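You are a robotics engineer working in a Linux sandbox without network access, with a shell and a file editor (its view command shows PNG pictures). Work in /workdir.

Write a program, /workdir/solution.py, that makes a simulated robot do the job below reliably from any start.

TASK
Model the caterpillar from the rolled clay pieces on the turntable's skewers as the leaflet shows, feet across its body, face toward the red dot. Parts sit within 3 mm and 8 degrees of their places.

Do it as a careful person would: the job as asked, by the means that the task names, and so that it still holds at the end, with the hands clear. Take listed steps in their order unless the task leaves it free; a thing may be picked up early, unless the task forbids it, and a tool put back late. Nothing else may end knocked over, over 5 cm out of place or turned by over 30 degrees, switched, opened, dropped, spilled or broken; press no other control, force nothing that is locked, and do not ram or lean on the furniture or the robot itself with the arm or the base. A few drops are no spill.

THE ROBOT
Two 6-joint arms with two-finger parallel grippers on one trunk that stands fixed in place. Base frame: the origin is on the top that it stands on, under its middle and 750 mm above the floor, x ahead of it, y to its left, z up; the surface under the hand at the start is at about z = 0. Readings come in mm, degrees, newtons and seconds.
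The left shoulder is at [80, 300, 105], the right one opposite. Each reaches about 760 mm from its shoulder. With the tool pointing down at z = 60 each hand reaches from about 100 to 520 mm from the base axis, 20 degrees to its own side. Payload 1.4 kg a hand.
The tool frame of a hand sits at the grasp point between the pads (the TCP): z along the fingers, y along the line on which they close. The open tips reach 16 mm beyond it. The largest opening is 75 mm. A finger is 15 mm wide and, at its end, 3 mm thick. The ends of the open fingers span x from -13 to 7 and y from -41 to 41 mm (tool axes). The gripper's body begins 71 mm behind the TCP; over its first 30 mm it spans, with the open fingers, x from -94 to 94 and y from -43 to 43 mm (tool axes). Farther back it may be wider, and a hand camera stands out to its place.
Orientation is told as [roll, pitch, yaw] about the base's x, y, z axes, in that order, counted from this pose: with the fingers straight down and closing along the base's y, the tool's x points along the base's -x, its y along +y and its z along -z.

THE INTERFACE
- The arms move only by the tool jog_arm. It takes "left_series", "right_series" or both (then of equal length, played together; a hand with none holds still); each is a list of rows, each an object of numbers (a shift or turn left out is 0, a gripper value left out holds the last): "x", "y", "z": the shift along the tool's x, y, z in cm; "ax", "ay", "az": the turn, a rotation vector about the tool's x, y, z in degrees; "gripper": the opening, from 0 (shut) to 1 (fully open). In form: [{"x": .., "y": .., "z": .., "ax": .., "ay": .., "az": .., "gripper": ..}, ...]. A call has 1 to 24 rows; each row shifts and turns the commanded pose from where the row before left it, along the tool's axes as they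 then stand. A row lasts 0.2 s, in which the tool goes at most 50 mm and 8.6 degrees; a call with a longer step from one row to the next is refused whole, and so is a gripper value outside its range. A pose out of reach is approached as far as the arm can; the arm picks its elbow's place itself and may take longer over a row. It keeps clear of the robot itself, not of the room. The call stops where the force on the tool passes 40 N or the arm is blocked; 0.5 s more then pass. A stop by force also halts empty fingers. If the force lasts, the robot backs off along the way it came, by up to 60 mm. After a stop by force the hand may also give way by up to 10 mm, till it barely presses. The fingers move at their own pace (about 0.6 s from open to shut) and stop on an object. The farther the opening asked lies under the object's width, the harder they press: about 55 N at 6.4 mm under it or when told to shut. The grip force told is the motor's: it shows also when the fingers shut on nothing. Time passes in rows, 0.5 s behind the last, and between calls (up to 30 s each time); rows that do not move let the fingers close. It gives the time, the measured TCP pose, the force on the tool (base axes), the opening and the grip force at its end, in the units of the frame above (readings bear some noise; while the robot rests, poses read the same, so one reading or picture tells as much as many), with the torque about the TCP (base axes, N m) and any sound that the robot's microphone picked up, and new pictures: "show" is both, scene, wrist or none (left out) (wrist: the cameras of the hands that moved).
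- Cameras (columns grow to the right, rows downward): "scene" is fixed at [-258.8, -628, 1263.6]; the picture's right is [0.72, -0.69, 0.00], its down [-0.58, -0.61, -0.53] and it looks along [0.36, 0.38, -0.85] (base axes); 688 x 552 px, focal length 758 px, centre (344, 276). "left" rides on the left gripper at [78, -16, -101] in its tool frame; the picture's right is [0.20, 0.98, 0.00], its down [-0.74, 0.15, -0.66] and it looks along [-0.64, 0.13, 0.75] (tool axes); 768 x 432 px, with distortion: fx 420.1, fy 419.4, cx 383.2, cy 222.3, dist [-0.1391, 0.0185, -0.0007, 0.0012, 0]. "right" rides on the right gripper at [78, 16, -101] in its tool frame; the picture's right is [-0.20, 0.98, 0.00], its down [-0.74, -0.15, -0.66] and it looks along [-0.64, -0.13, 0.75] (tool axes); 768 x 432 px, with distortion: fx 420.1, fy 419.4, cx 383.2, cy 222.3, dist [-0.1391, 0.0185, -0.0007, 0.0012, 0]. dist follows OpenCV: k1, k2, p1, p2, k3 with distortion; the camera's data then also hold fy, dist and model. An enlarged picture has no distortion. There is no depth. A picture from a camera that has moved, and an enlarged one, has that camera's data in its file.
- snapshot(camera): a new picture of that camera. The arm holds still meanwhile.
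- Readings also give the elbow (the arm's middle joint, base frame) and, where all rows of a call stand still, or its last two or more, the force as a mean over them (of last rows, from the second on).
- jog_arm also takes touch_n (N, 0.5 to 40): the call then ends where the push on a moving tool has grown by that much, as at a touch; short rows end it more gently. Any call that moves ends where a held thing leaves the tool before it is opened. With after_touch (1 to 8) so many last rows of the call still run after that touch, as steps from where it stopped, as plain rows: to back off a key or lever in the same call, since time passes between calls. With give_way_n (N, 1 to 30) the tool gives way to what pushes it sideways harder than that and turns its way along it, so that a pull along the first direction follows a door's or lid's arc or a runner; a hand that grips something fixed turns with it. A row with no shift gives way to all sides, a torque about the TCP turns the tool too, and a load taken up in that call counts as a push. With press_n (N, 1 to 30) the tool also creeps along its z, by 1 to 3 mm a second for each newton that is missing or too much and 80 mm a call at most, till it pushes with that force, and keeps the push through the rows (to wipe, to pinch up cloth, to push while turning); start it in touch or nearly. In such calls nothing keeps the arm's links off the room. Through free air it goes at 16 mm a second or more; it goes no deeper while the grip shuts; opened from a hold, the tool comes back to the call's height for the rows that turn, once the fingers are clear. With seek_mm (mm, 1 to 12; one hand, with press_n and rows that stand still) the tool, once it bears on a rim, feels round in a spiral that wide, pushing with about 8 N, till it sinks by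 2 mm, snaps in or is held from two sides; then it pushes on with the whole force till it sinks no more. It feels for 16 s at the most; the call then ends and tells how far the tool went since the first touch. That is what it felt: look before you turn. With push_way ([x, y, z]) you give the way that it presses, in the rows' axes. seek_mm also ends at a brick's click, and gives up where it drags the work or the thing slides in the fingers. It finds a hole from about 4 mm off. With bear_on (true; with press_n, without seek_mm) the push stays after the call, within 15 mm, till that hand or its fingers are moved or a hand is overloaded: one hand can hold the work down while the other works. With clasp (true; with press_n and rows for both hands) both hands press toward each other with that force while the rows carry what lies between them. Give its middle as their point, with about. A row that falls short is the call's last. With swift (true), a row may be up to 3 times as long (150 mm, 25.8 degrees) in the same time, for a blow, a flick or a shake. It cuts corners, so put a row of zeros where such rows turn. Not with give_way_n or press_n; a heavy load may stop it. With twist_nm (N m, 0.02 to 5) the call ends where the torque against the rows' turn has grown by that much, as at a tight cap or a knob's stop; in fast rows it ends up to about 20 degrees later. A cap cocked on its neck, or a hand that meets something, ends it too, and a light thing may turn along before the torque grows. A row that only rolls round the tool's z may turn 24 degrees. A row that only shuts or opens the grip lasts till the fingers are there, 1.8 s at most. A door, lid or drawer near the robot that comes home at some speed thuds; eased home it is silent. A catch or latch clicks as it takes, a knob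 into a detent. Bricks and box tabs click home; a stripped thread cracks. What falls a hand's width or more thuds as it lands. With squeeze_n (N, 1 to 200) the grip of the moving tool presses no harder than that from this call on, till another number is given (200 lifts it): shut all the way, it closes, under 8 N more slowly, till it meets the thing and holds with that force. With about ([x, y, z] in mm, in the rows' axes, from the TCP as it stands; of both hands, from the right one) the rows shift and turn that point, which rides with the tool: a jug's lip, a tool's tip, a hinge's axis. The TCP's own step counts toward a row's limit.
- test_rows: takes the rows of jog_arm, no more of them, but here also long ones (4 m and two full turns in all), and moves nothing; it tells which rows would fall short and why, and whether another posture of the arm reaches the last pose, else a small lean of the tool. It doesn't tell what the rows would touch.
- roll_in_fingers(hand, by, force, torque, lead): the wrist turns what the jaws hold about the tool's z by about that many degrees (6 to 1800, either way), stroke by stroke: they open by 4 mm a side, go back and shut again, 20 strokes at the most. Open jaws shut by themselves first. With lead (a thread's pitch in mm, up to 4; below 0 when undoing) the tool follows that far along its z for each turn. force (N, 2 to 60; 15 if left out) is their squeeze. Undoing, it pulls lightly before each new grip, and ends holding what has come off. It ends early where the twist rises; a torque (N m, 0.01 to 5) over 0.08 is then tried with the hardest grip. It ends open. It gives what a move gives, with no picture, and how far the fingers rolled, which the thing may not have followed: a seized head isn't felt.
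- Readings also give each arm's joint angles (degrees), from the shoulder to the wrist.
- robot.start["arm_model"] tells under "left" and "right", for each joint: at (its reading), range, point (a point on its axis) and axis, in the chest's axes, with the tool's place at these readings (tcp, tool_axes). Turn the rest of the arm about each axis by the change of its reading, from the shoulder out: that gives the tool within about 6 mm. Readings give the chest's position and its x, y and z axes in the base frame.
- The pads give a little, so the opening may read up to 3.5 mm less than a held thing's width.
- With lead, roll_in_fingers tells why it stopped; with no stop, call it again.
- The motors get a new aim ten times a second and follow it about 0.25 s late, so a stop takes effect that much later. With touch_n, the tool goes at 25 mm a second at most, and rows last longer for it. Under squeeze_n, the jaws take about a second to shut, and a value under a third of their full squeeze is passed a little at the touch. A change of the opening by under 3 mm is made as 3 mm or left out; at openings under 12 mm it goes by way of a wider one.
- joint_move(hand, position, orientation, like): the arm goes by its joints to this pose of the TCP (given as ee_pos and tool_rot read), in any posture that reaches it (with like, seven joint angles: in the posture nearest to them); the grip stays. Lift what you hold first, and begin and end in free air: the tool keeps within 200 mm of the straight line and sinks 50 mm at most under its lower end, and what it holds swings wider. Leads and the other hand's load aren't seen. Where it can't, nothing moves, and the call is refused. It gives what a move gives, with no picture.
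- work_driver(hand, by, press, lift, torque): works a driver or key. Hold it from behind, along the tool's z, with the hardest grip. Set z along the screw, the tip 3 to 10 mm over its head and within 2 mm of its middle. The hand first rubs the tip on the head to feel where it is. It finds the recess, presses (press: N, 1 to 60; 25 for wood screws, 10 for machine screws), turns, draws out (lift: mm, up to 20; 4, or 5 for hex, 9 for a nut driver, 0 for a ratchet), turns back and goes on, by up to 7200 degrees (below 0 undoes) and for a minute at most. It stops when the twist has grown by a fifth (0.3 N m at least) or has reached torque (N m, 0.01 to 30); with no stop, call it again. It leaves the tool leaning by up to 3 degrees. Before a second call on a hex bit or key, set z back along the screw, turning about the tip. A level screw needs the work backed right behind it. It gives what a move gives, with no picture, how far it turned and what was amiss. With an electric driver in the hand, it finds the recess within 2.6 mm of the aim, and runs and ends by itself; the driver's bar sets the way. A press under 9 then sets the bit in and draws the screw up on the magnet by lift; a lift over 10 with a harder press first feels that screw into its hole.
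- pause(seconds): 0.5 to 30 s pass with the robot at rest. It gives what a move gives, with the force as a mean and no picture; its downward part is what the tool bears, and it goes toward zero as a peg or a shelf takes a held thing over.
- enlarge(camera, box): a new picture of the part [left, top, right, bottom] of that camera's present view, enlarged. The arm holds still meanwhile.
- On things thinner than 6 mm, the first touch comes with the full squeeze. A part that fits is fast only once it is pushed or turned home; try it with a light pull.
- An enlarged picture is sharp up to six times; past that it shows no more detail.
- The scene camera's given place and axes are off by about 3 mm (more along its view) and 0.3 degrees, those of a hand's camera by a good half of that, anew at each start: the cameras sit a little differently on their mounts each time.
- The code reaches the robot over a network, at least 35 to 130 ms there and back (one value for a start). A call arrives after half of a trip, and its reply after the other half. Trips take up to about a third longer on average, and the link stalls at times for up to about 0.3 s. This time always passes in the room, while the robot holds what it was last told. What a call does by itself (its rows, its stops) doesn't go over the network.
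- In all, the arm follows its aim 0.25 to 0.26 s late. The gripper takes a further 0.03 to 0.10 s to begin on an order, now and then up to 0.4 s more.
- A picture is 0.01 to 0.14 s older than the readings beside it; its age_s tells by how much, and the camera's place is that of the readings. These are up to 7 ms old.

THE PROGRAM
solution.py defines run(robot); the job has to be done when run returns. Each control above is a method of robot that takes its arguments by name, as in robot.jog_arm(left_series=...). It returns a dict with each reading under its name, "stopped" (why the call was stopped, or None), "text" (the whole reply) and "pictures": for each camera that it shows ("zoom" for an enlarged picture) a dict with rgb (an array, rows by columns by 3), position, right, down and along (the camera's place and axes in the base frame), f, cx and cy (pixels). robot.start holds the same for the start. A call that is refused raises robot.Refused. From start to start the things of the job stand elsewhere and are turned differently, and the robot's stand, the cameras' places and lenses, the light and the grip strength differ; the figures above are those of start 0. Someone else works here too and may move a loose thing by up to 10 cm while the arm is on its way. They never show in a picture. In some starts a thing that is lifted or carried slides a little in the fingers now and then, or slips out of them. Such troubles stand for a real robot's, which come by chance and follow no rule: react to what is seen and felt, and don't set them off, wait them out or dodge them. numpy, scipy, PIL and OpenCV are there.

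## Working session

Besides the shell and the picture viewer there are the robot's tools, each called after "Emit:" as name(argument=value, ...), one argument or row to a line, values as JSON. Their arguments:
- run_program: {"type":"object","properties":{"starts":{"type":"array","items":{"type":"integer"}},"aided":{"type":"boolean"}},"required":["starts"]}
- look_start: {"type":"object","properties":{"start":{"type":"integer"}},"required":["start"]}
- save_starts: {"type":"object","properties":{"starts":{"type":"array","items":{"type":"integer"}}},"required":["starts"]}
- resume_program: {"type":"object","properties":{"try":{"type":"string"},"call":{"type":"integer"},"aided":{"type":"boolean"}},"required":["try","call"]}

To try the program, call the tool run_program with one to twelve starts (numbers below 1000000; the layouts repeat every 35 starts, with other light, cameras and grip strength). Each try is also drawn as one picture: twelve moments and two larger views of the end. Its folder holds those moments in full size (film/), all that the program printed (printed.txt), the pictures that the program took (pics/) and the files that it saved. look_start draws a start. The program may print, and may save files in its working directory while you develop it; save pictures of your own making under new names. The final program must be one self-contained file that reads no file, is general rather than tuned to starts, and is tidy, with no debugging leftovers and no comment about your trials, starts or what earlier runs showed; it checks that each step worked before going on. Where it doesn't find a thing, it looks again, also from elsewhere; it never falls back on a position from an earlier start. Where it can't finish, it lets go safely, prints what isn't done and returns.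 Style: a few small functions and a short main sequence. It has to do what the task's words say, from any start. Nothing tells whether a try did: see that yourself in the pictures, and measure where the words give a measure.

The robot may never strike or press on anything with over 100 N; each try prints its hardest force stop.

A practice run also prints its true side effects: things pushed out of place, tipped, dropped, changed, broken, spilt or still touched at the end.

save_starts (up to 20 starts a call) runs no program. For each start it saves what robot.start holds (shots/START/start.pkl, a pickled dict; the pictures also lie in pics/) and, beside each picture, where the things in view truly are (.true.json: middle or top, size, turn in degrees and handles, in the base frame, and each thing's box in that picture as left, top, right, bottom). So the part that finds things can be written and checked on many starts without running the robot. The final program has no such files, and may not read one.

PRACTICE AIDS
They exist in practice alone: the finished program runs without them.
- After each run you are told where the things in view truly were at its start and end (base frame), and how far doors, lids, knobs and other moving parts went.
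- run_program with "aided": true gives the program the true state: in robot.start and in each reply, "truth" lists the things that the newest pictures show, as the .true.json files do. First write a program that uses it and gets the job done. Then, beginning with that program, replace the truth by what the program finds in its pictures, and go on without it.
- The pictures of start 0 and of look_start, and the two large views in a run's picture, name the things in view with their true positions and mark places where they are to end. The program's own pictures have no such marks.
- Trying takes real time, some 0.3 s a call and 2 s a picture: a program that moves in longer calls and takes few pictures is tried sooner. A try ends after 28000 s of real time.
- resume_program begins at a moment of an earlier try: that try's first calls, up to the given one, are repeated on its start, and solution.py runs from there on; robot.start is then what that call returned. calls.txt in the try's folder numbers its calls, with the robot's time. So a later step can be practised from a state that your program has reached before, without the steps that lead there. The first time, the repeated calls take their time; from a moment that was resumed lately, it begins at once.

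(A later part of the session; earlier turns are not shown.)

View /workdir/runs/004_start0/pics/001_zoom.png

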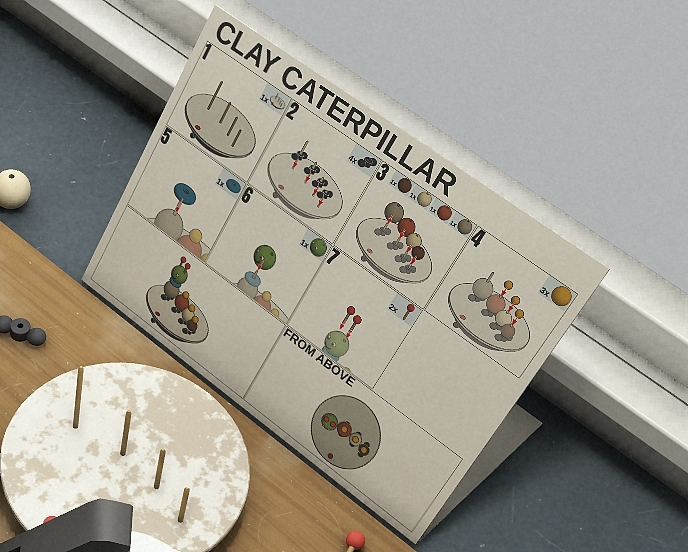

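View /workdir/runs/004_start0/pics/002_zoom.png

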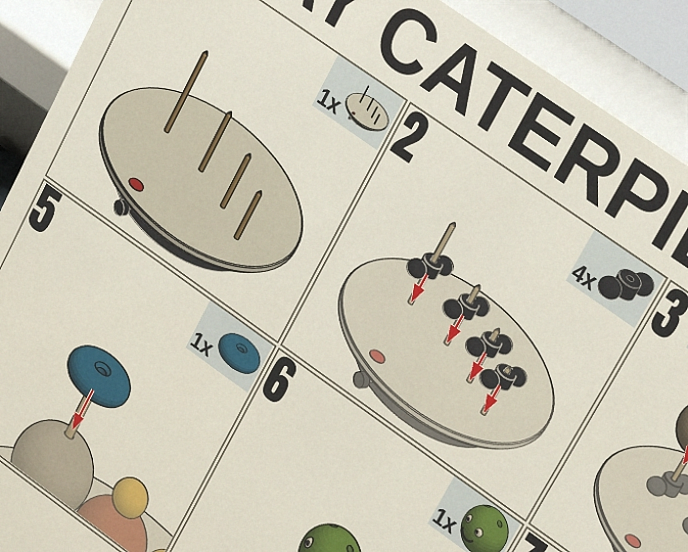

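View /workdir/runs/004_start0/pics/003_zoom.png

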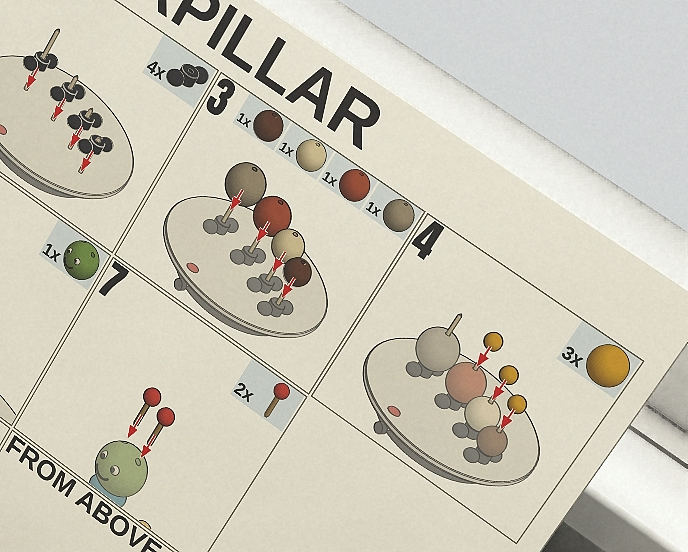

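View /workdir/runs/004_start0/pics/004_zoom.png

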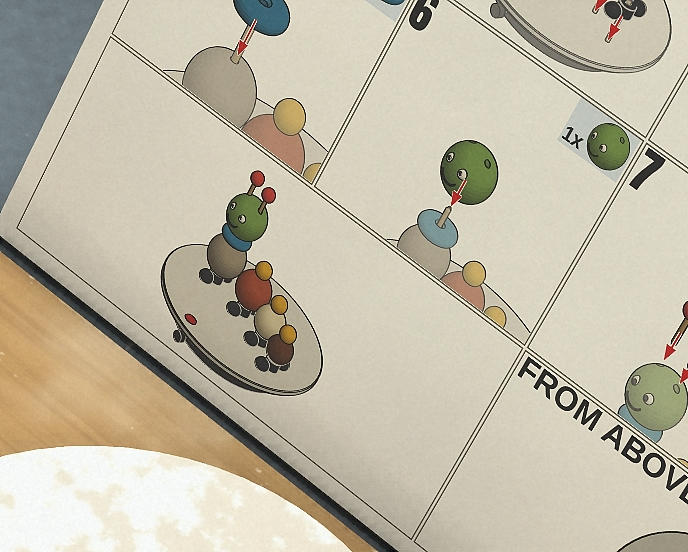

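View /workdir/runs/004_start0/pics/005_zoom.png

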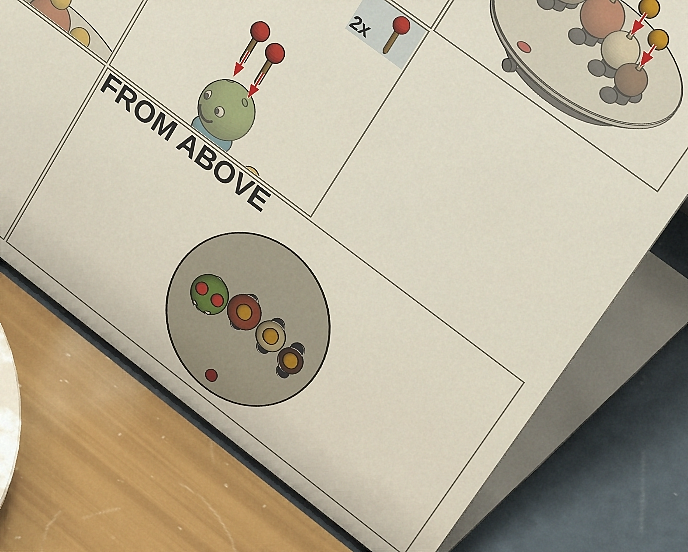

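View /workdir/runs/004_start0/pics/006_zoom.png

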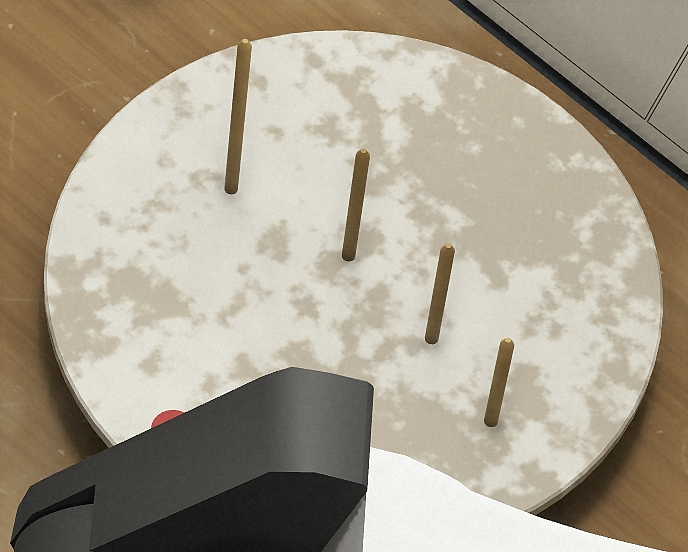

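View /workdir/runs/004_start0/film.png

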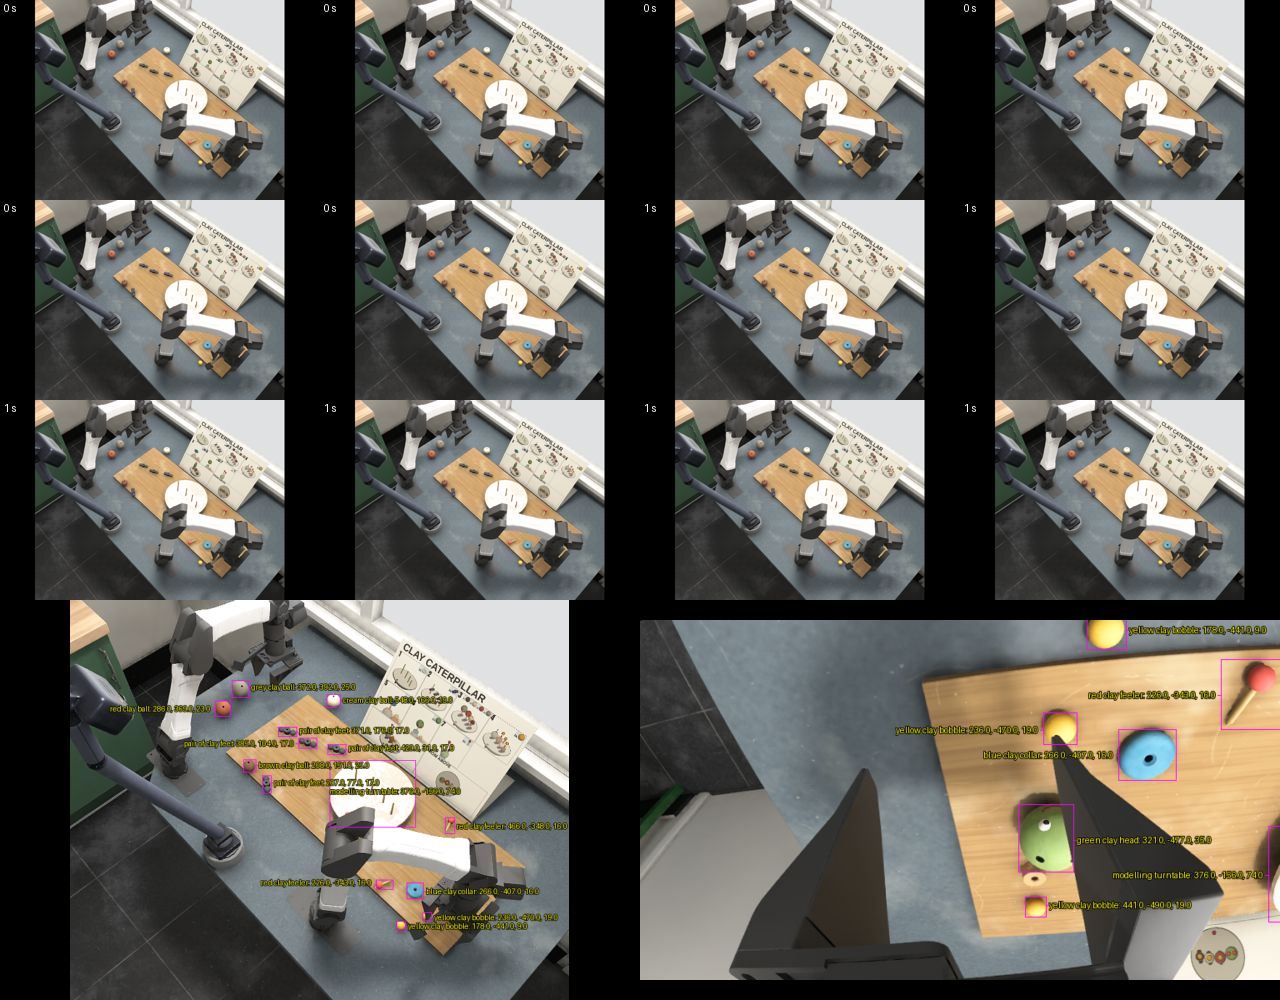

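```bash
cd /workdir; cat > /tmp/a.py <<'EOF'
import json,pickle,numpy as np
from collections import defaultdict
D=defaultdict(list)
for s in range(35):
    t=json.load(open(f'shots/{s}/pics/000_scene.true.json'))['things']
    d=pickle.load(open(f'shots/{s}/start.pkl','rb'))
    print(s,len(t),d['left_ee_pos'],d['right_ee_pos'],d['scene']['position'] if 'scene' in d else d['pictures']['scene']['position'], [ (x['centre'],x['yaw'],x['size']) for x in t if 'turntable' in x['name']])
    for x in t: D[x['name']].append((s,x))
for n,L in D.items():
    c=np.array([x['centre'] for s,x in L]); 
    print(n,len(L),c.min(0),c.max(0),set(tuple(x['size']) for s,x in L))
    print('   tilts',[(s,x['tilt']) for s,x in L if x['tilt'] not in (0,81)])
    print('   z',sorted(set(c[:,2])))
EOF
python3 /tmp/a.py
```

```text
0 16 [397.4, 297.1, 117.4] [202.4, -522.6, 122.1] [-258.8 -628.  1263.6] [([376.0, -156.0, 74.0], -90.0, [224.0, 224.0, 128.0])]
1 16 [396.4, 296.9, 117.3] [396.0, -296.9, 122.5] [-280.7 -719.9 1253.5] [([365.0, -152.0, 74.0], -91.0, [224.0, 224.0, 128.0])]
2 16 [396.3, 296.4, 116.8] [398.2, -296.7, 121.6] [ -1.2 634.8 831.1] [([326.0, -106.0, 74.0], -90.0, [224.0, 224.0, 128.0])]
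3 16 [396.6, 296.8, 119.2] [396.9, -296.5, 124.3] [  65.8 -187.3 1181.3] [([376.0, -256.0, 74.0], -90.0, [224.0, 224.0, 128.0])]
4 16 [395.8, 296.5, 116.9] [396.1, -296.5, 121.9] [-438.8  627.8 1053.2] [([372.0, -39.0, 74.0], -90.0, [224.0, 224.0, 128.0])]
5 16 [397.2, 296.7, 118.6] [396.9, -297.1, 123.5] [-509.7 -833.3  903.3] [([376.0, -56.0, 74.0], -90.0, [224.0, 224.0, 128.0])]
6 16 [397.2, 296.7, 117.4] [397.4, -297.1, 122.2] [-232.3  810.5  991. ] [([376.0, -56.0, 74.0], -90.0, [224.0, 224.0, 128.0])]
7 16 [396.8, 296.5, 116.8] [396.7, -296.8, 121.7] [-438.1  683.1  957.8] [([376.0, -56.0, 74.0], -90.0, [224.0, 224.0, 128.0])]
8 16 [397.8, 296.5, 123.7] [397.7, -296.7, 127.6] [-548.  -786.9  854. ] [([368.0, -64.0, 74.0], -89.0, [224.0, 224.0, 128.0])]
9 16 [397.1, 297.1, 107.8] [397.5, -296.7, 122.0] [-292.4 -668.6  374.7] [([347.0, -51.0, 74.0], 163.0, [224.0, 224.0, 128.0])]
10 16 [396.2, 296.8, 117.5] [395.9, -296.9, 122.7] [ -218.5 -1142.4   729.4] [([376.0, -106.0, 74.0], -90.0, [224.0, 224.0, 128.0])]
11 16 [397.2, 297.0, 117.1] [396.8, -296.6, 121.9] [-410.1 1198.8 1279.5] [([376.0, -56.0, 74.0], -90.0, [224.0, 224.0, 128.0])]
12 16 [394.4, 296.5, 119.2] [393.1, -296.9, 124.3] [-267.3 -711.6  481.2] [([367.0, 58.0, 74.0], -89.0, [224.0, 224.0, 128.0])]
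13 16 [397.0, 296.8, 117.5] [397.1, -296.7, 122.4] [-83.5 603.7 807.6] [([376.0, -56.0, 74.0], -90.0, [224.0, 224.0, 128.0])]
14 16 [396.6, 296.5, 118.7] [396.3, -296.5, 123.5] [-247.7 -854.   709. ] [([376.0, -256.0, 74.0], -90.0, [224.0, 224.0, 128.0])]
15 16 [396.7, 296.2, 117.2] [396.9, -296.5, 121.9] [-402.8 -844.3  920.9] [([376.0, -156.0, 74.0], -90.0, [224.0, 224.0, 128.0])]
16 16 [396.6, 296.6, 117.6] [223.6, -509.3, 121.6] [-233.4 -726.6 1219.3] [([376.0, -106.0, 74.0], -90.0, [224.0, 224.0, 128.0])]
17 16 [393.8, 296.8, 117.1] [396.0, -296.7, 122.1] [-306.1 -640.3 1102.6] [([376.0, 44.0, 74.0], -90.0, [224.0, 224.0, 128.0])]
18 16 [396.5, 296.7, 116.8] [396.9, -297.2, 122.0] [ -455.7 -1093.8   615.4] [([369.0, -117.0, 74.0], -89.0, [224.0, 224.0, 128.0])]
19 16 [397.3, 296.2, 124.2] [393.2, -296.7, 125.0] [ -21.4   56.3 1109.1] [([371.0, -15.0, 74.0], -90.0, [224.0, 224.0, 128.0])]
20 16 [397.8, 296.1, 111.8] [397.2, -296.4, 121.8] [ -341.8 -1310.6  1239.3] [([376.0, -156.0, 74.0], -90.0, [224.0, 224.0, 128.0])]
21 15 [396.7, 296.7, 117.1] [397.6, -296.6, 122.0] [-990.5 1292.1 1466.3] [([376.0, -56.0, 74.0], -90.0, [224.0, 224.0, 128.0])]
22 16 [396.4, 296.9, 118.2] [398.3, -296.7, 122.8] [-201.6 -615.4 1124.2] [([376.0, 44.0, 74.0], -90.0, [224.0, 224.0, 128.0])]
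23 16 [396.9, 296.9, 119.6] [396.5, -296.8, 124.2] [-169.7  520.5  832.9] [([376.0, -56.0, 74.0], -90.0, [224.0, 224.0, 128.0])]
24 16 [396.4, 296.6, 118.0] [398.8, -296.6, 123.1] [-287.7 -857.1  652.7] [([376.0, -256.0, 74.0], -90.0, [224.0, 224.0, 128.0])]
25 16 [396.4, 296.6, 117.1] [396.9, -296.3, 122.1] [ 46.8 512.  885.4] [([375.0, -41.0, 74.0], -90.0, [224.0, 224.0, 128.0])]
26 16 [396.8, 296.5, 116.7] [396.9, -296.5, 121.9] [-118.5  590.8  765.2] [([376.0, -156.0, 74.0], -90.0, [224.0, 224.0, 128.0])]
27 16 [396.4, 296.2, 117.0] [396.2, -296.4, 121.8] [-522.2 -833.3  923.7] [([376.0, -56.0, 74.0], -90.0, [224.0, 224.0, 128.0])]
28 16 [396.7, 296.4, 117.4] [396.9, -296.7, 122.3] [-71.1 895.  996.6] [([376.0, -56.0, 74.0], -90.0, [224.0, 224.0, 128.0])]
29 16 [396.1, 297.1, 117.1] [397.0, -296.8, 121.7] [-311.8  706.7 1224.5] [([376.0, 44.0, 74.0], -90.0, [224.0, 224.0, 128.0])]
30 16 [393.4, 297.0, 119.2] [397.9, -296.2, 121.7] [-241.  -986.5 1036.1] [([376.0, -156.0, 74.0], -90.0, [224.0, 224.0, 128.0])]
31 16 [396.7, 296.9, 116.6] [396.6, -296.6, 121.5] [-422.9 -636.4 1158.5] [([302.0, -7.0, 74.0], 162.0, [224.0, 224.0, 128.0])]
32 16 [396.9, 296.4, 117.4] [397.9, -296.5, 122.2] [-752.2 1087.5 1016.3] [([376.0, -56.0, 74.0], -90.0, [224.0, 224.0, 128.0])]
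33 16 [397.3, 297.1, 116.6] [397.0, -296.3, 122.3] [-493.8 -825.7  863.4] [([370.0, -56.0, 74.0], -91.0, [224.0, 224.0, 128.0])]
34 16 [396.7, 296.6, 128.4] [158.9, -537.1, 122.0] [-73.3 362.8 967.6] [([376.0, -256.0, 74.0], -90.0, [224.0, 224.0, 128.0])]
modelling turntable 35 [ 302. -256.   74.] [376.  58.  74.] {(224.0, 224.0, 128.0)}
   tilts []
   z [np.float64(74.0)]
pair of clay feet 133 [ 92. -95.   7.] [662. 544.  17.] {(20.0, 53.0, 13.0)}
   tilts [(1, 22), (3, 22), (6, 18), (8, 45), (11, 19), (14, 90), (15, 16), (15, 44), (17, 31), (18, 42), (19, 23), (19, 16), (24, 22), (29, 18), (33, 90), (33, 22)]
   z [np.float64(7.0), np.float64(10.0), np.float64(11.0), np.float64(12.0), np.float64(13.0), np.float64(14.0), np.float64(15.0), np.float64(17.0)]
grey clay ball 31 [156. -86.  24.] [559. 482.  34.] {(50.0, 50.0, 48.0)}
   tilts [(0, 32), (3, 32), (11, 32)]
   z [np.float64(24.0), np.float64(25.0), np.float64(34.0)]
red clay ball 33 [66. -9. 22.] [576. 441.  32.] {(46.0, 46.0, 44.0)}
   tilts [(0, 34), (5, 34), (11, 106)]
   z [np.float64(22.0), np.float64(23.0), np.float64(32.0)]
yellow clay bobble 102 [ 112. -675.    9.] [488.  18.  19.] {(21.0, 21.0, 18.0)}
   tilts [(2, 180), (4, 180), (15, 163), (19, 180)]
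   z [np.float64(9.0), np.float64(19.0)]
cream clay ball 33 [ 65. -48.  19.] [553. 413.  29.] {(40.0, 40.0, 37.0)}
   tilts [(1, 37), (8, 106), (23, 152)]
   z [np.float64(19.0), np.float64(20.0), np.float64(29.0)]
brown clay ball 35 [108.   5.  15.] [546. 471.  25.] {(34.0, 34.0, 31.0)}
   tilts [(1, 150), (2, 85), (18, 180), (22, 180), (25, 63)]
   z [np.float64(15.0), np.float64(16.0), np.float64(17.0), np.float64(25.0)]
blue clay collar 35 [ 162. -566.    6.] [483. -93.  16.] {(40.0, 40.0, 11.0)}
   tilts [(1, 34), (23, 34), (24, 34)]
   z [np.float64(6.0), np.float64(13.0), np.float64(14.0), np.float64(16.0)]
green clay head 35 [ 120. -592.   24.] [493. -59.  35.] {(51.0, 49.0, 50.0)}
   tilts [(3, 136)]
   z [np.float64(24.0), np.float64(25.0), np.float64(35.0)]
red clay feeler 66 [ 181. -642.    6.] [ 525. -139.   23.] {(17.0, 16.0, 46.0)}
   tilts [(4, 1), (11, 77), (12, 63), (16, 78), (24, 63), (26, 108), (30, 63), (31, 79)]
   z [np.float64(6.0), np.float64(11.0), np.float64(13.0), np.float64(15.0), np.float64(16.0), np.float64(23.0)]
caterpillar ware board 18 [ 306. -256.   12.] [356.  44.  12.] {(800.0, 320.0, 24.0)}
   tilts []
   z [np.float64(12.0)]
caterpillar leaflet 3 [ 570. -120.  133.] [620. -20. 133.] {(420.0, 193.0, 265.0)}
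   tilts []
   z [np.float64(133.0)]
```

```bash
cd /workdir; mkdir -p viz; cat > /tmp/b.py <<'EOF'
import pickle,numpy as np,cv2
ims=[]
for s in range(35):
    d=pickle.load(open(f'shots/{s}/start.pkl','rb'))
    im=d['pictures']['scene']['rgb'][:,:,::-1].copy()
    im=cv2.resize(im,(459,368),interpolation=cv2.INTER_AREA)
    cv2.putText(im,str(s),(5,360),0,1,(0,255,255),2)
    ims.append(im)
ims.append(ims[0]*0)
for k in range(3):
    g=np.vstack([np.hstack(ims[k*12+r*4:k*12+r*4+4]) for r in range(3)])
    cv2.imwrite(f'viz/starts{k}.png',g)
EOF
python3 /tmp/b.py
```

```text
(no output)
```

View /workdir/viz/starts0.png

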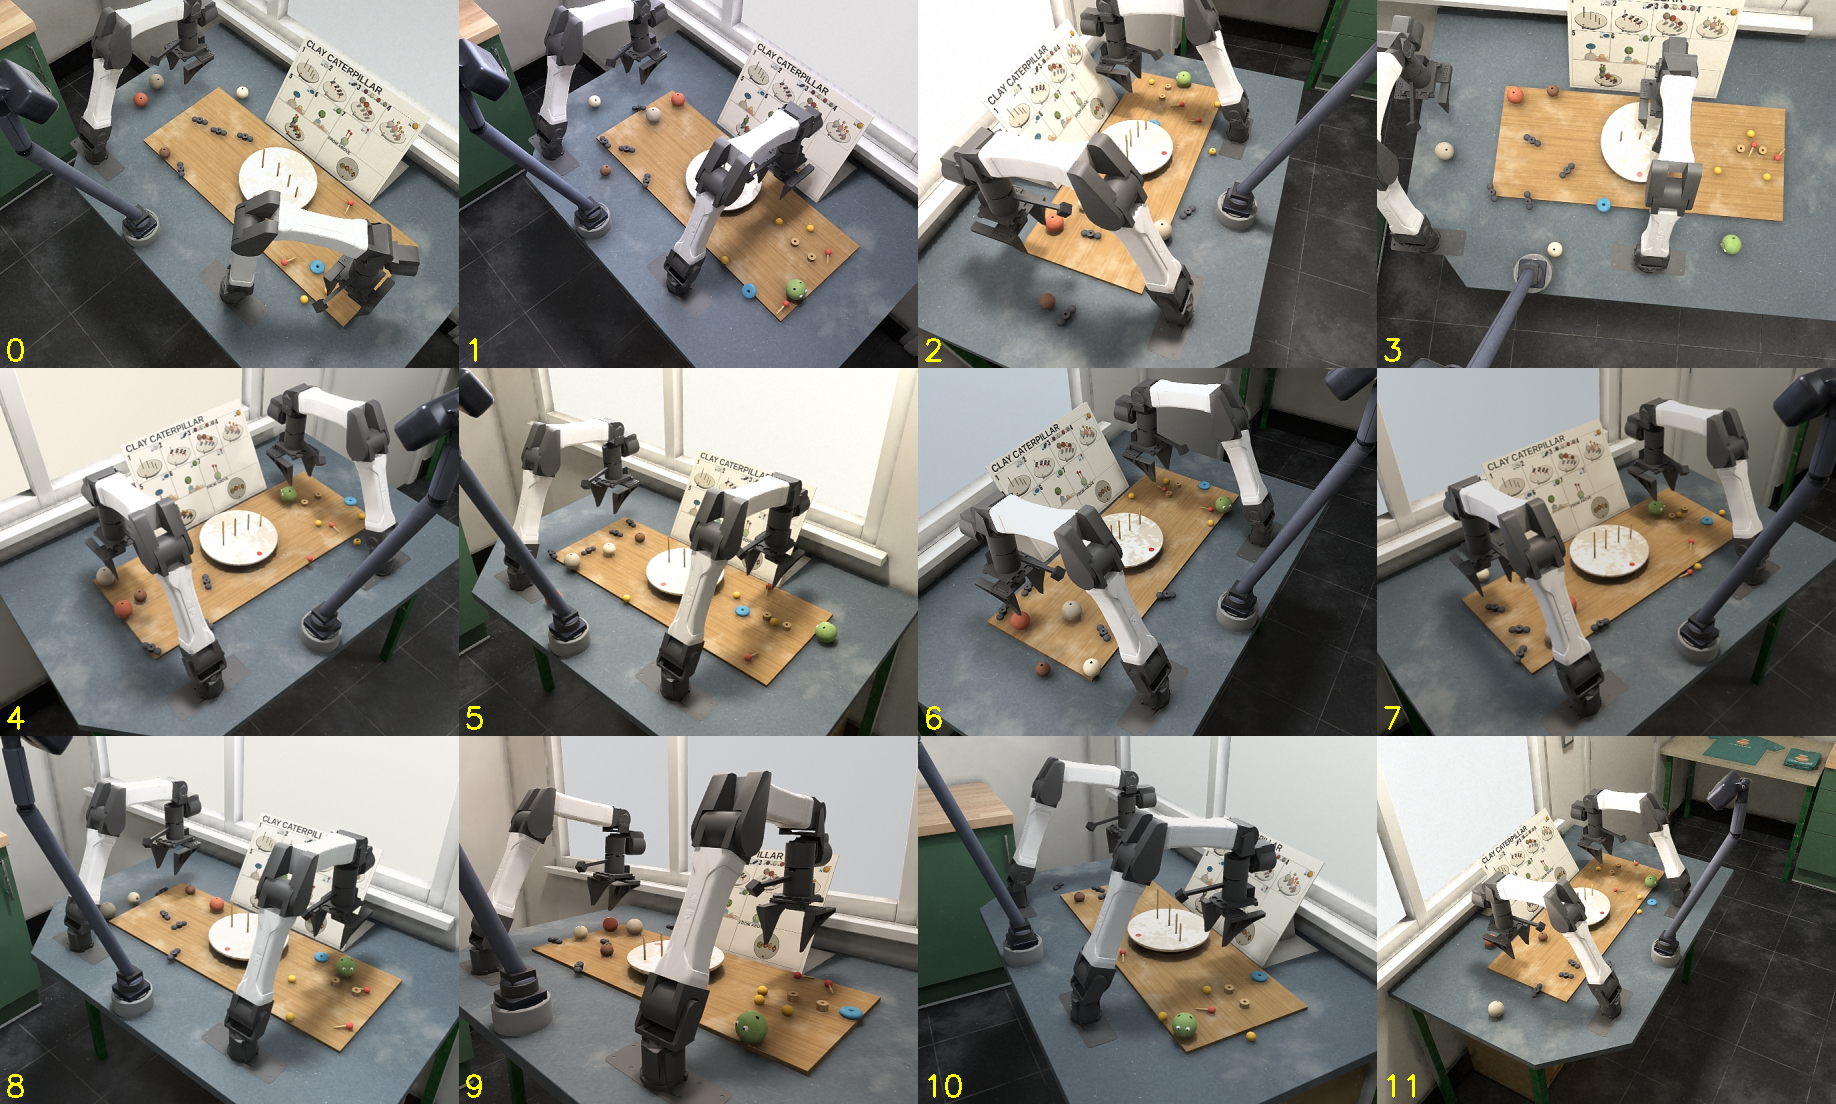

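View /workdir/viz/starts1.png

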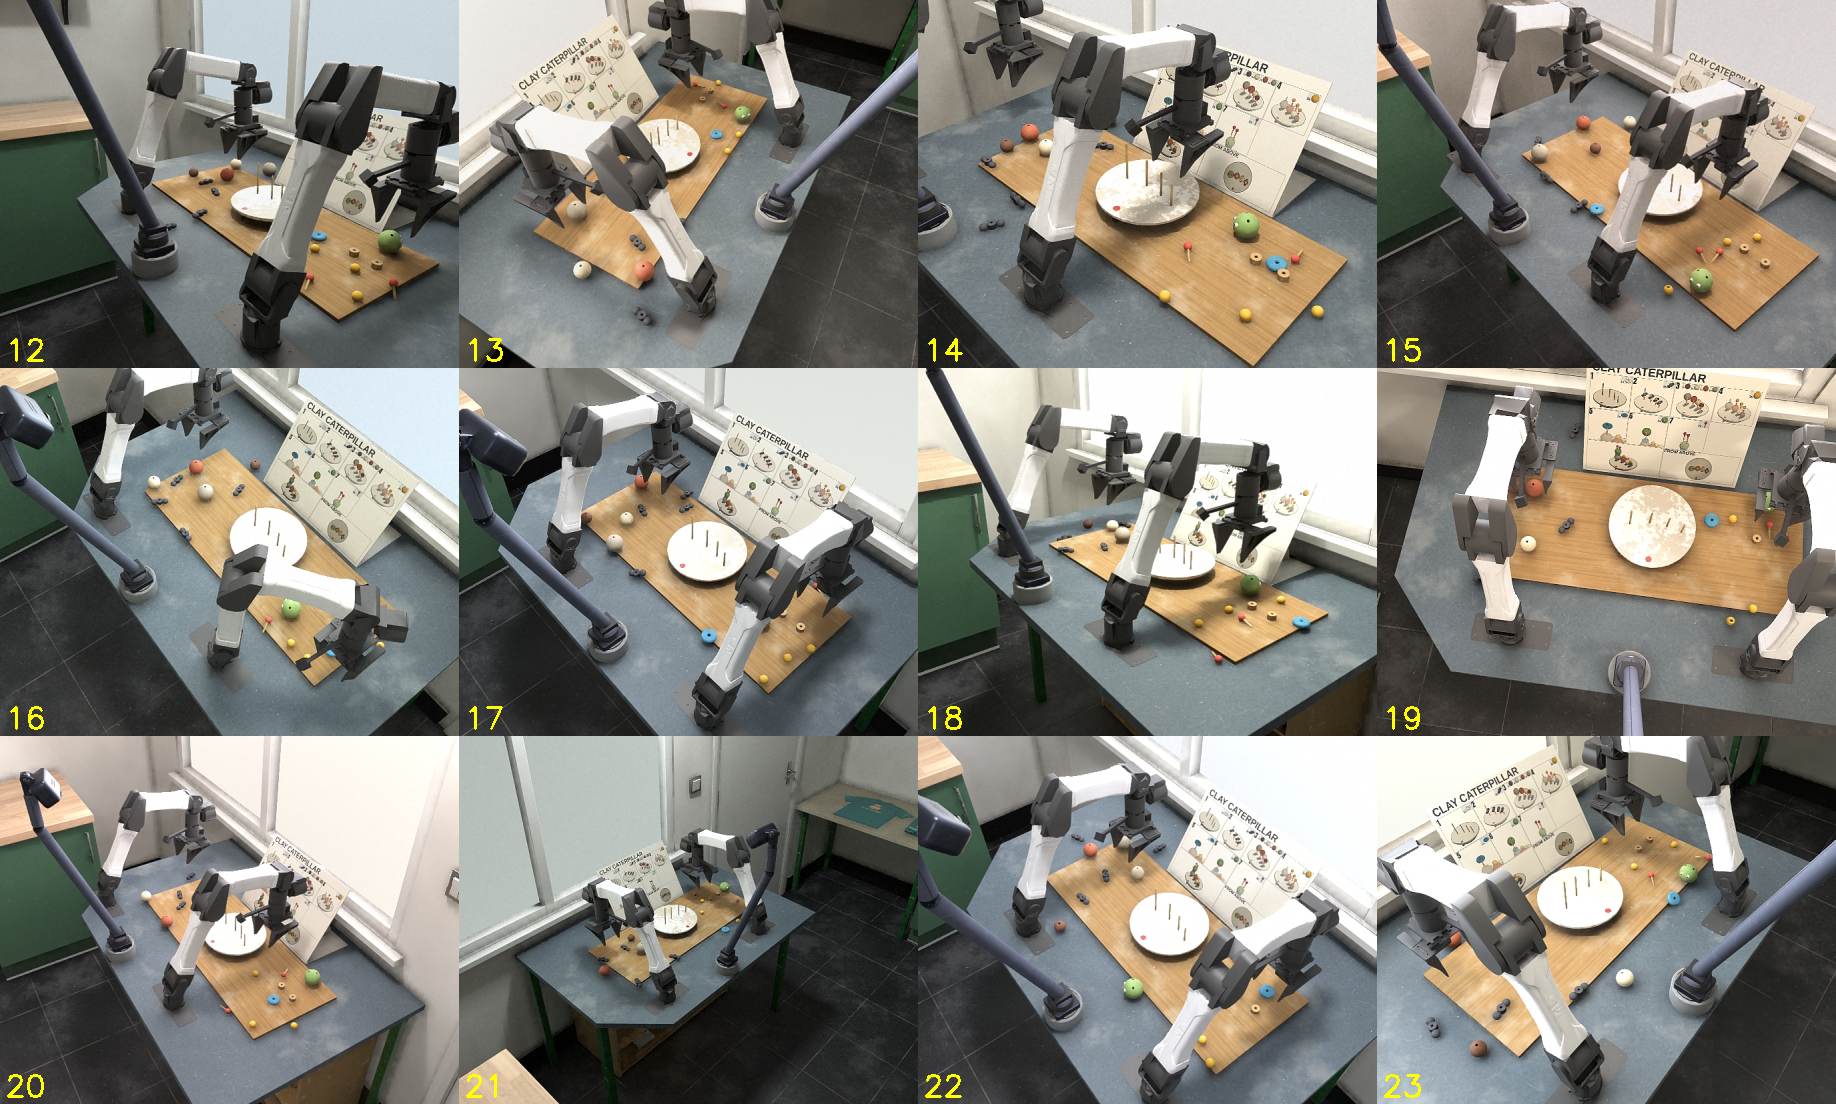

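View /workdir/viz/starts2.png

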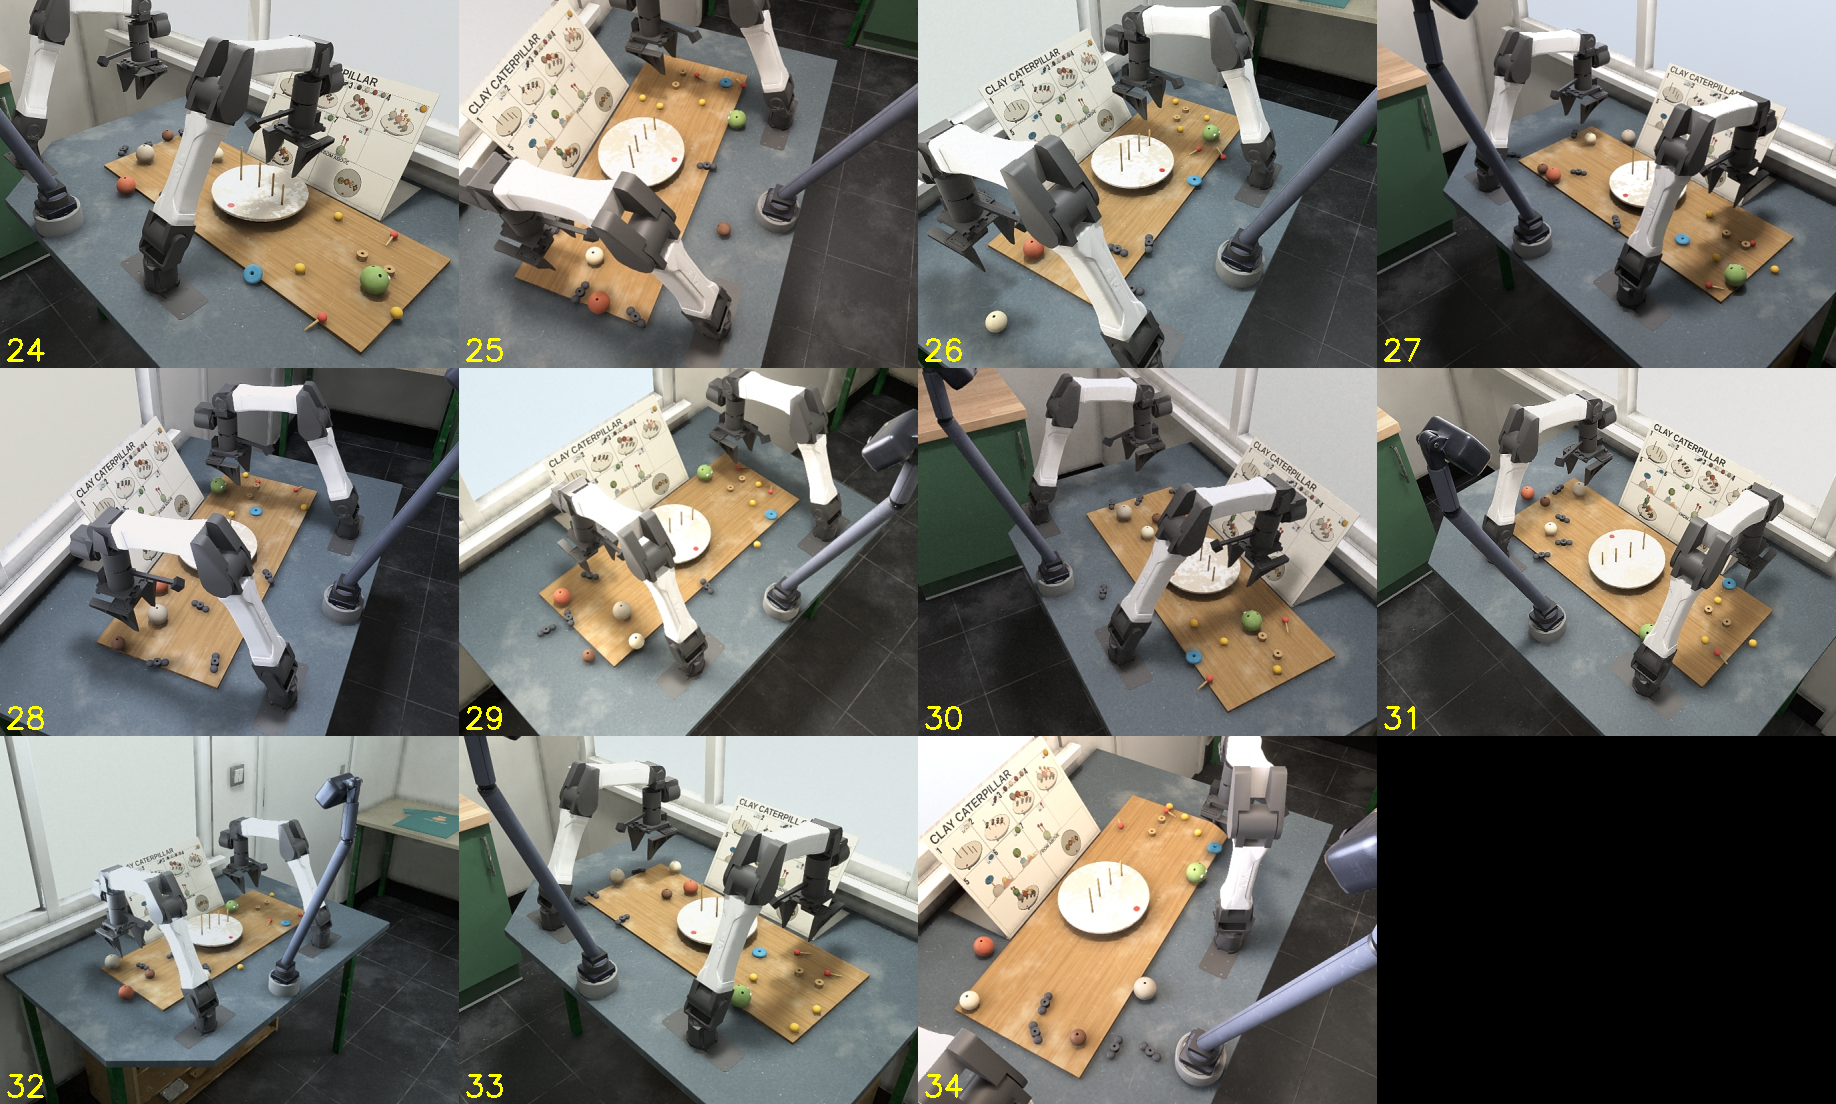

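```bash
cd /workdir; cat > solution.py <<'EOF'
import numpy as np, os, time, sys
def run(robot):
    print(os.getcwd(), os.listdir('.'), sys.version, os.cpu_count())
    def show(tag,r):
        print(tag, r['t'], r['left_ee_pos'], r['left_tool_rot'], r['left_joint angles'], r['left_wrist_force'], r['stopped'])
    show('start',robot.start)
    t0=time.time()
    for i in range(3):
        r=robot.jog_arm(left_series=[{}]); show('zero',r)
    print(r['text'])
    r=robot.pause(seconds=2); show('pause',r)
    for ax in 'xyz':
        for d in (0.1,)*8+(-0.1,)*12+(0.1,)*4:
            r=robot.jog_arm(left_series=[{ax:d}]); show(f'{ax}{d}',r)
    for ax in 'xyz':
        for d in (3,-3,-3,3):
            r=robot.jog_arm(left_series=[{ax:d}]); show(f'{ax}{d}',r)
            r=robot.jog_arm(left_series=[{}]); show('zero',r)
    print('real',time.time()-t0)
    t0=time.time()
    r=robot.snapshot(camera='left'); print(r['text'], time.time()-t0)
    t0=time.time()
    r=robot.enlarge(camera='left',box=[0,0,768,432]); print(r['text'], time.time()-t0, {k:(v if k!='rgb' else v.shape) for k,v in r['pictures']['zoom'].items()})
    r=robot.enlarge(camera='left',box=[200,100,328,172]); print(r['text'], time.time()-t0, {k:(v if k!='rgb' else v.shape) for k,v in r['pictures']['zoom'].items()})
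    r=robot.test_rows(left_series=[{'z':-15}]); print(r)
EOF
```

```text
(no output)
```

Emit:
run_program(
  starts=[0],
)

```text
start 0: the program ran to its end; ended at 84 s after 104 calls; force stops 0; side effects: none; picture: runs/005_start0/film.png
truly, at the start (base frame, mm): modelling turntable middle [376.0, -156.0, 74.0], turned -90.0 degrees; pair of clay feet middle [429.0, 31.0, 17.0], turned -159.0 degrees; grey clay ball middle [372.0, 392.0, 25.0], turned 41.0 degrees; pair of clay feet middle [385.0, 104.0, 17.0], turned 25.0 degrees; red clay ball middle [286.0, 369.0, 23.0], turned 157.0 degrees; yellow clay bobble middle [441.0, -490.0, 19.0], turned 150.0 degrees; pair of clay feet middle [371.0, 176.0, 17.0], turned -155.0 degrees; cream clay ball middle [548.0, 166.0, 19.0], turned -101.0 degrees; yellow clay bobble middle [178.0, -441.0, 9.0], turned 116.0 degrees; pair of clay feet middle [207.0, 77.0, 17.0], turned 146.0 degrees; brown clay ball middle [208.0, 151.0, 25.0], turned 69.0 degrees; yellow clay bobble middle [236.0, -470.0, 19.0], turned -48.0 degrees; blue clay collar middle [266.0, -407.0, 16.0], turned 81.0 degrees; green clay head middle [321.0, -477.0, 35.0], turned -97.0 degrees; red clay feeler middle [466.0, -348.0, 16.0], turned 107.0 degrees; red clay feeler middle [226.0, -343.0, 16.0], turned 73.0 degrees
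truly, at the end (base frame, mm): modelling turntable middle [376.0, -156.0, 74.0], turned -90.0 degrees; pair of clay feet middle [429.0, 31.0, 17.0], turned -159.0 degrees; grey clay ball middle [372.0, 392.0, 25.0], turned 41.0 degrees; pair of clay feet middle [385.0, 104.0, 17.0], turned 25.0 degrees; red clay ball middle [286.0, 369.0, 23.0], turned 157.0 degrees; yellow clay bobble middle [441.0, -490.0, 19.0], turned 150.0 degrees; pair of clay feet middle [371.0, 176.0, 17.0], turned -155.0 degrees; cream clay ball middle [548.0, 166.0, 19.0], turned -101.0 degrees; yellow clay bobble middle [178.0, -441.0, 9.0], turned 116.0 degrees; pair of clay feet middle [207.0, 77.0, 17.0], turned 146.0 degrees; brown clay ball middle [208.0, 151.0, 25.0], turned 69.0 degrees; yellow clay bobble middle [236.0, -470.0, 19.0], turned -48.0 degrees; blue clay collar middle [266.0, -407.0, 16.0], turned 81.0 degrees; green clay head middle [321.0, -477.0, 35.0], turned -97.0 degrees; red clay feeler middle [466.0, -348.0, 16.0], turned 107.0 degrees; red clay feeler middle [226.0, -343.0, 16.0], turned 73.0 degrees
25.6, 0.0, 75.2, 79.9, 89.8, 4.7] [-2.4, 0.5, -1.1] None
zero 75.6 [397.5, 267.9, 116.4] [-0.1, 0.8, 0.0] [4.7, 25.6, 0.0, 75.2, 79.9, 89.8, 4.7] [-0.1, 0.3, -0.3] None
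y3 76.4 [398.9, 295.6, 116.0] [-0.1, 0.8, 0.2] [0.6, 25.7, 0.0, 75.2, 79.9, 89.8, 0.7] [-1.3, -0.2, -0.2] None
zero 77.2 [398.9, 295.9, 116.2] [-0.1, 0.8, 0.3] [0.5, 25.7, 0.0, 75.2, 79.9, 89.9, 0.8] [0.4, -1.0, 0.8] None
z3 78.0 [397.9, 296.0, 87.1] [-0.1, 0.9, 0.3] [0.5, 25.6, 0.0, 81.9, 73.4, 89.9, 0.8] [1.8, -0.2, 1.0] None
zero 78.8 [397.7, 295.8, 87.1] [-0.1, 1.0, 0.2] [0.5, 25.6, 0.0, 81.9, 73.4, 89.9, 0.8] [0.6, 0.1, 0.5] None
z-3 79.7 [397.3, 296.1, 113.5] [-0.1, 1.0, 0.2] [0.5, 25.5, 0.0, 76.0, 79.5, 89.9, 0.7] [-1.1, -0.1, -0.1] None
zero 80.5 [397.6, 296.1, 113.6] [-0.1, 1.0, 0.2] [0.5, 25.5, 0.0, 76.0, 79.4, 89.9, 0.7] [-0.5, 0.1, 0.3] None
z-3 81.2 [397.4, 296.2, 147.8] [-0.1, 0.2, 0.2] [0.5, 25.7, 0.0, 67.8, 86.8, 89.9, 0.7] [-0.9, 0.1, -1.3] None
zero 82.0 [397.8, 296.4, 148.4] [-0.1, 0.1, 0.2] [0.4, 25.7, 0.0, 67.7, 86.8, 89.9, 0.6] [0.2, -0.6, -0.8] None
z3 82.9 [397.5, 296.6, 116.0] [-0.1, 1.1, 0.2] [0.4, 25.6, 0.0, 75.3, 80.1, 89.9, 0.6] [1.5, -0.3, 1.1] None
zero 83.7 [397.2, 296.7, 115.8] [-0.1, 1.2, 0.2] [0.4, 25.7, 0.0, 75.3, 80.2, 89.9, 0.6] [0.8, 0.0, 1.2] None
real 44.69935584068298
taken 0.8617486953735352
0.82 times; it has an f, cx and cy of its own 0.6200881004333496 {'position': array([321.8, 279.9, 218.2]), 'right': array([-0.2073,  0.9783,  0.002 ]), 'down': array([0.7518, 0.1579, 0.6402]), 'along': array([ 0.6261,  0.1342, -0.7682]), 'f': 345.1, 'cx': 385.7, 'cy': 222.8, 'age_s': 0.021, 'rgb': (435, 768, 3)}
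5.65 times; it has an f, cx and cy of its own 1.181065559387207 {'position': array([321.8, 279.9, 218.2]), 'right': array([-0.2073,  0.9783,  0.002 ]), 'down': array([0.7518, 0.1579, 0.6402]), 'along': array([ 0.6261,  0.1342, -0.7682]), 'f': 2374.5, 'cx': 1080.7, 'cy': 720.9, 'age_s': 0.032, 'rgb': (435, 768, 3)}
{'stopped': None, 'text': 'left hand would fall short: row 1 (row 1: joint 4 at its end (1 is at the shoulder); short by 117.0 mm and 0.0 degrees; no clear posture reaches the last pose from here; it does with the tool turned by [0.0, -30.0, 0.0] degrees about the base axes)', 'left hand would fall short': 'row 1 (row 1: joint 4 at its end (1 is at the shoulder); short by 117.0 mm and 0.0 degrees; no clear posture reaches the last pose from here; it does with the tool turned by [0.0, -30.0, 0.0] degrees about the base axes)', 'pictures': {}}
```

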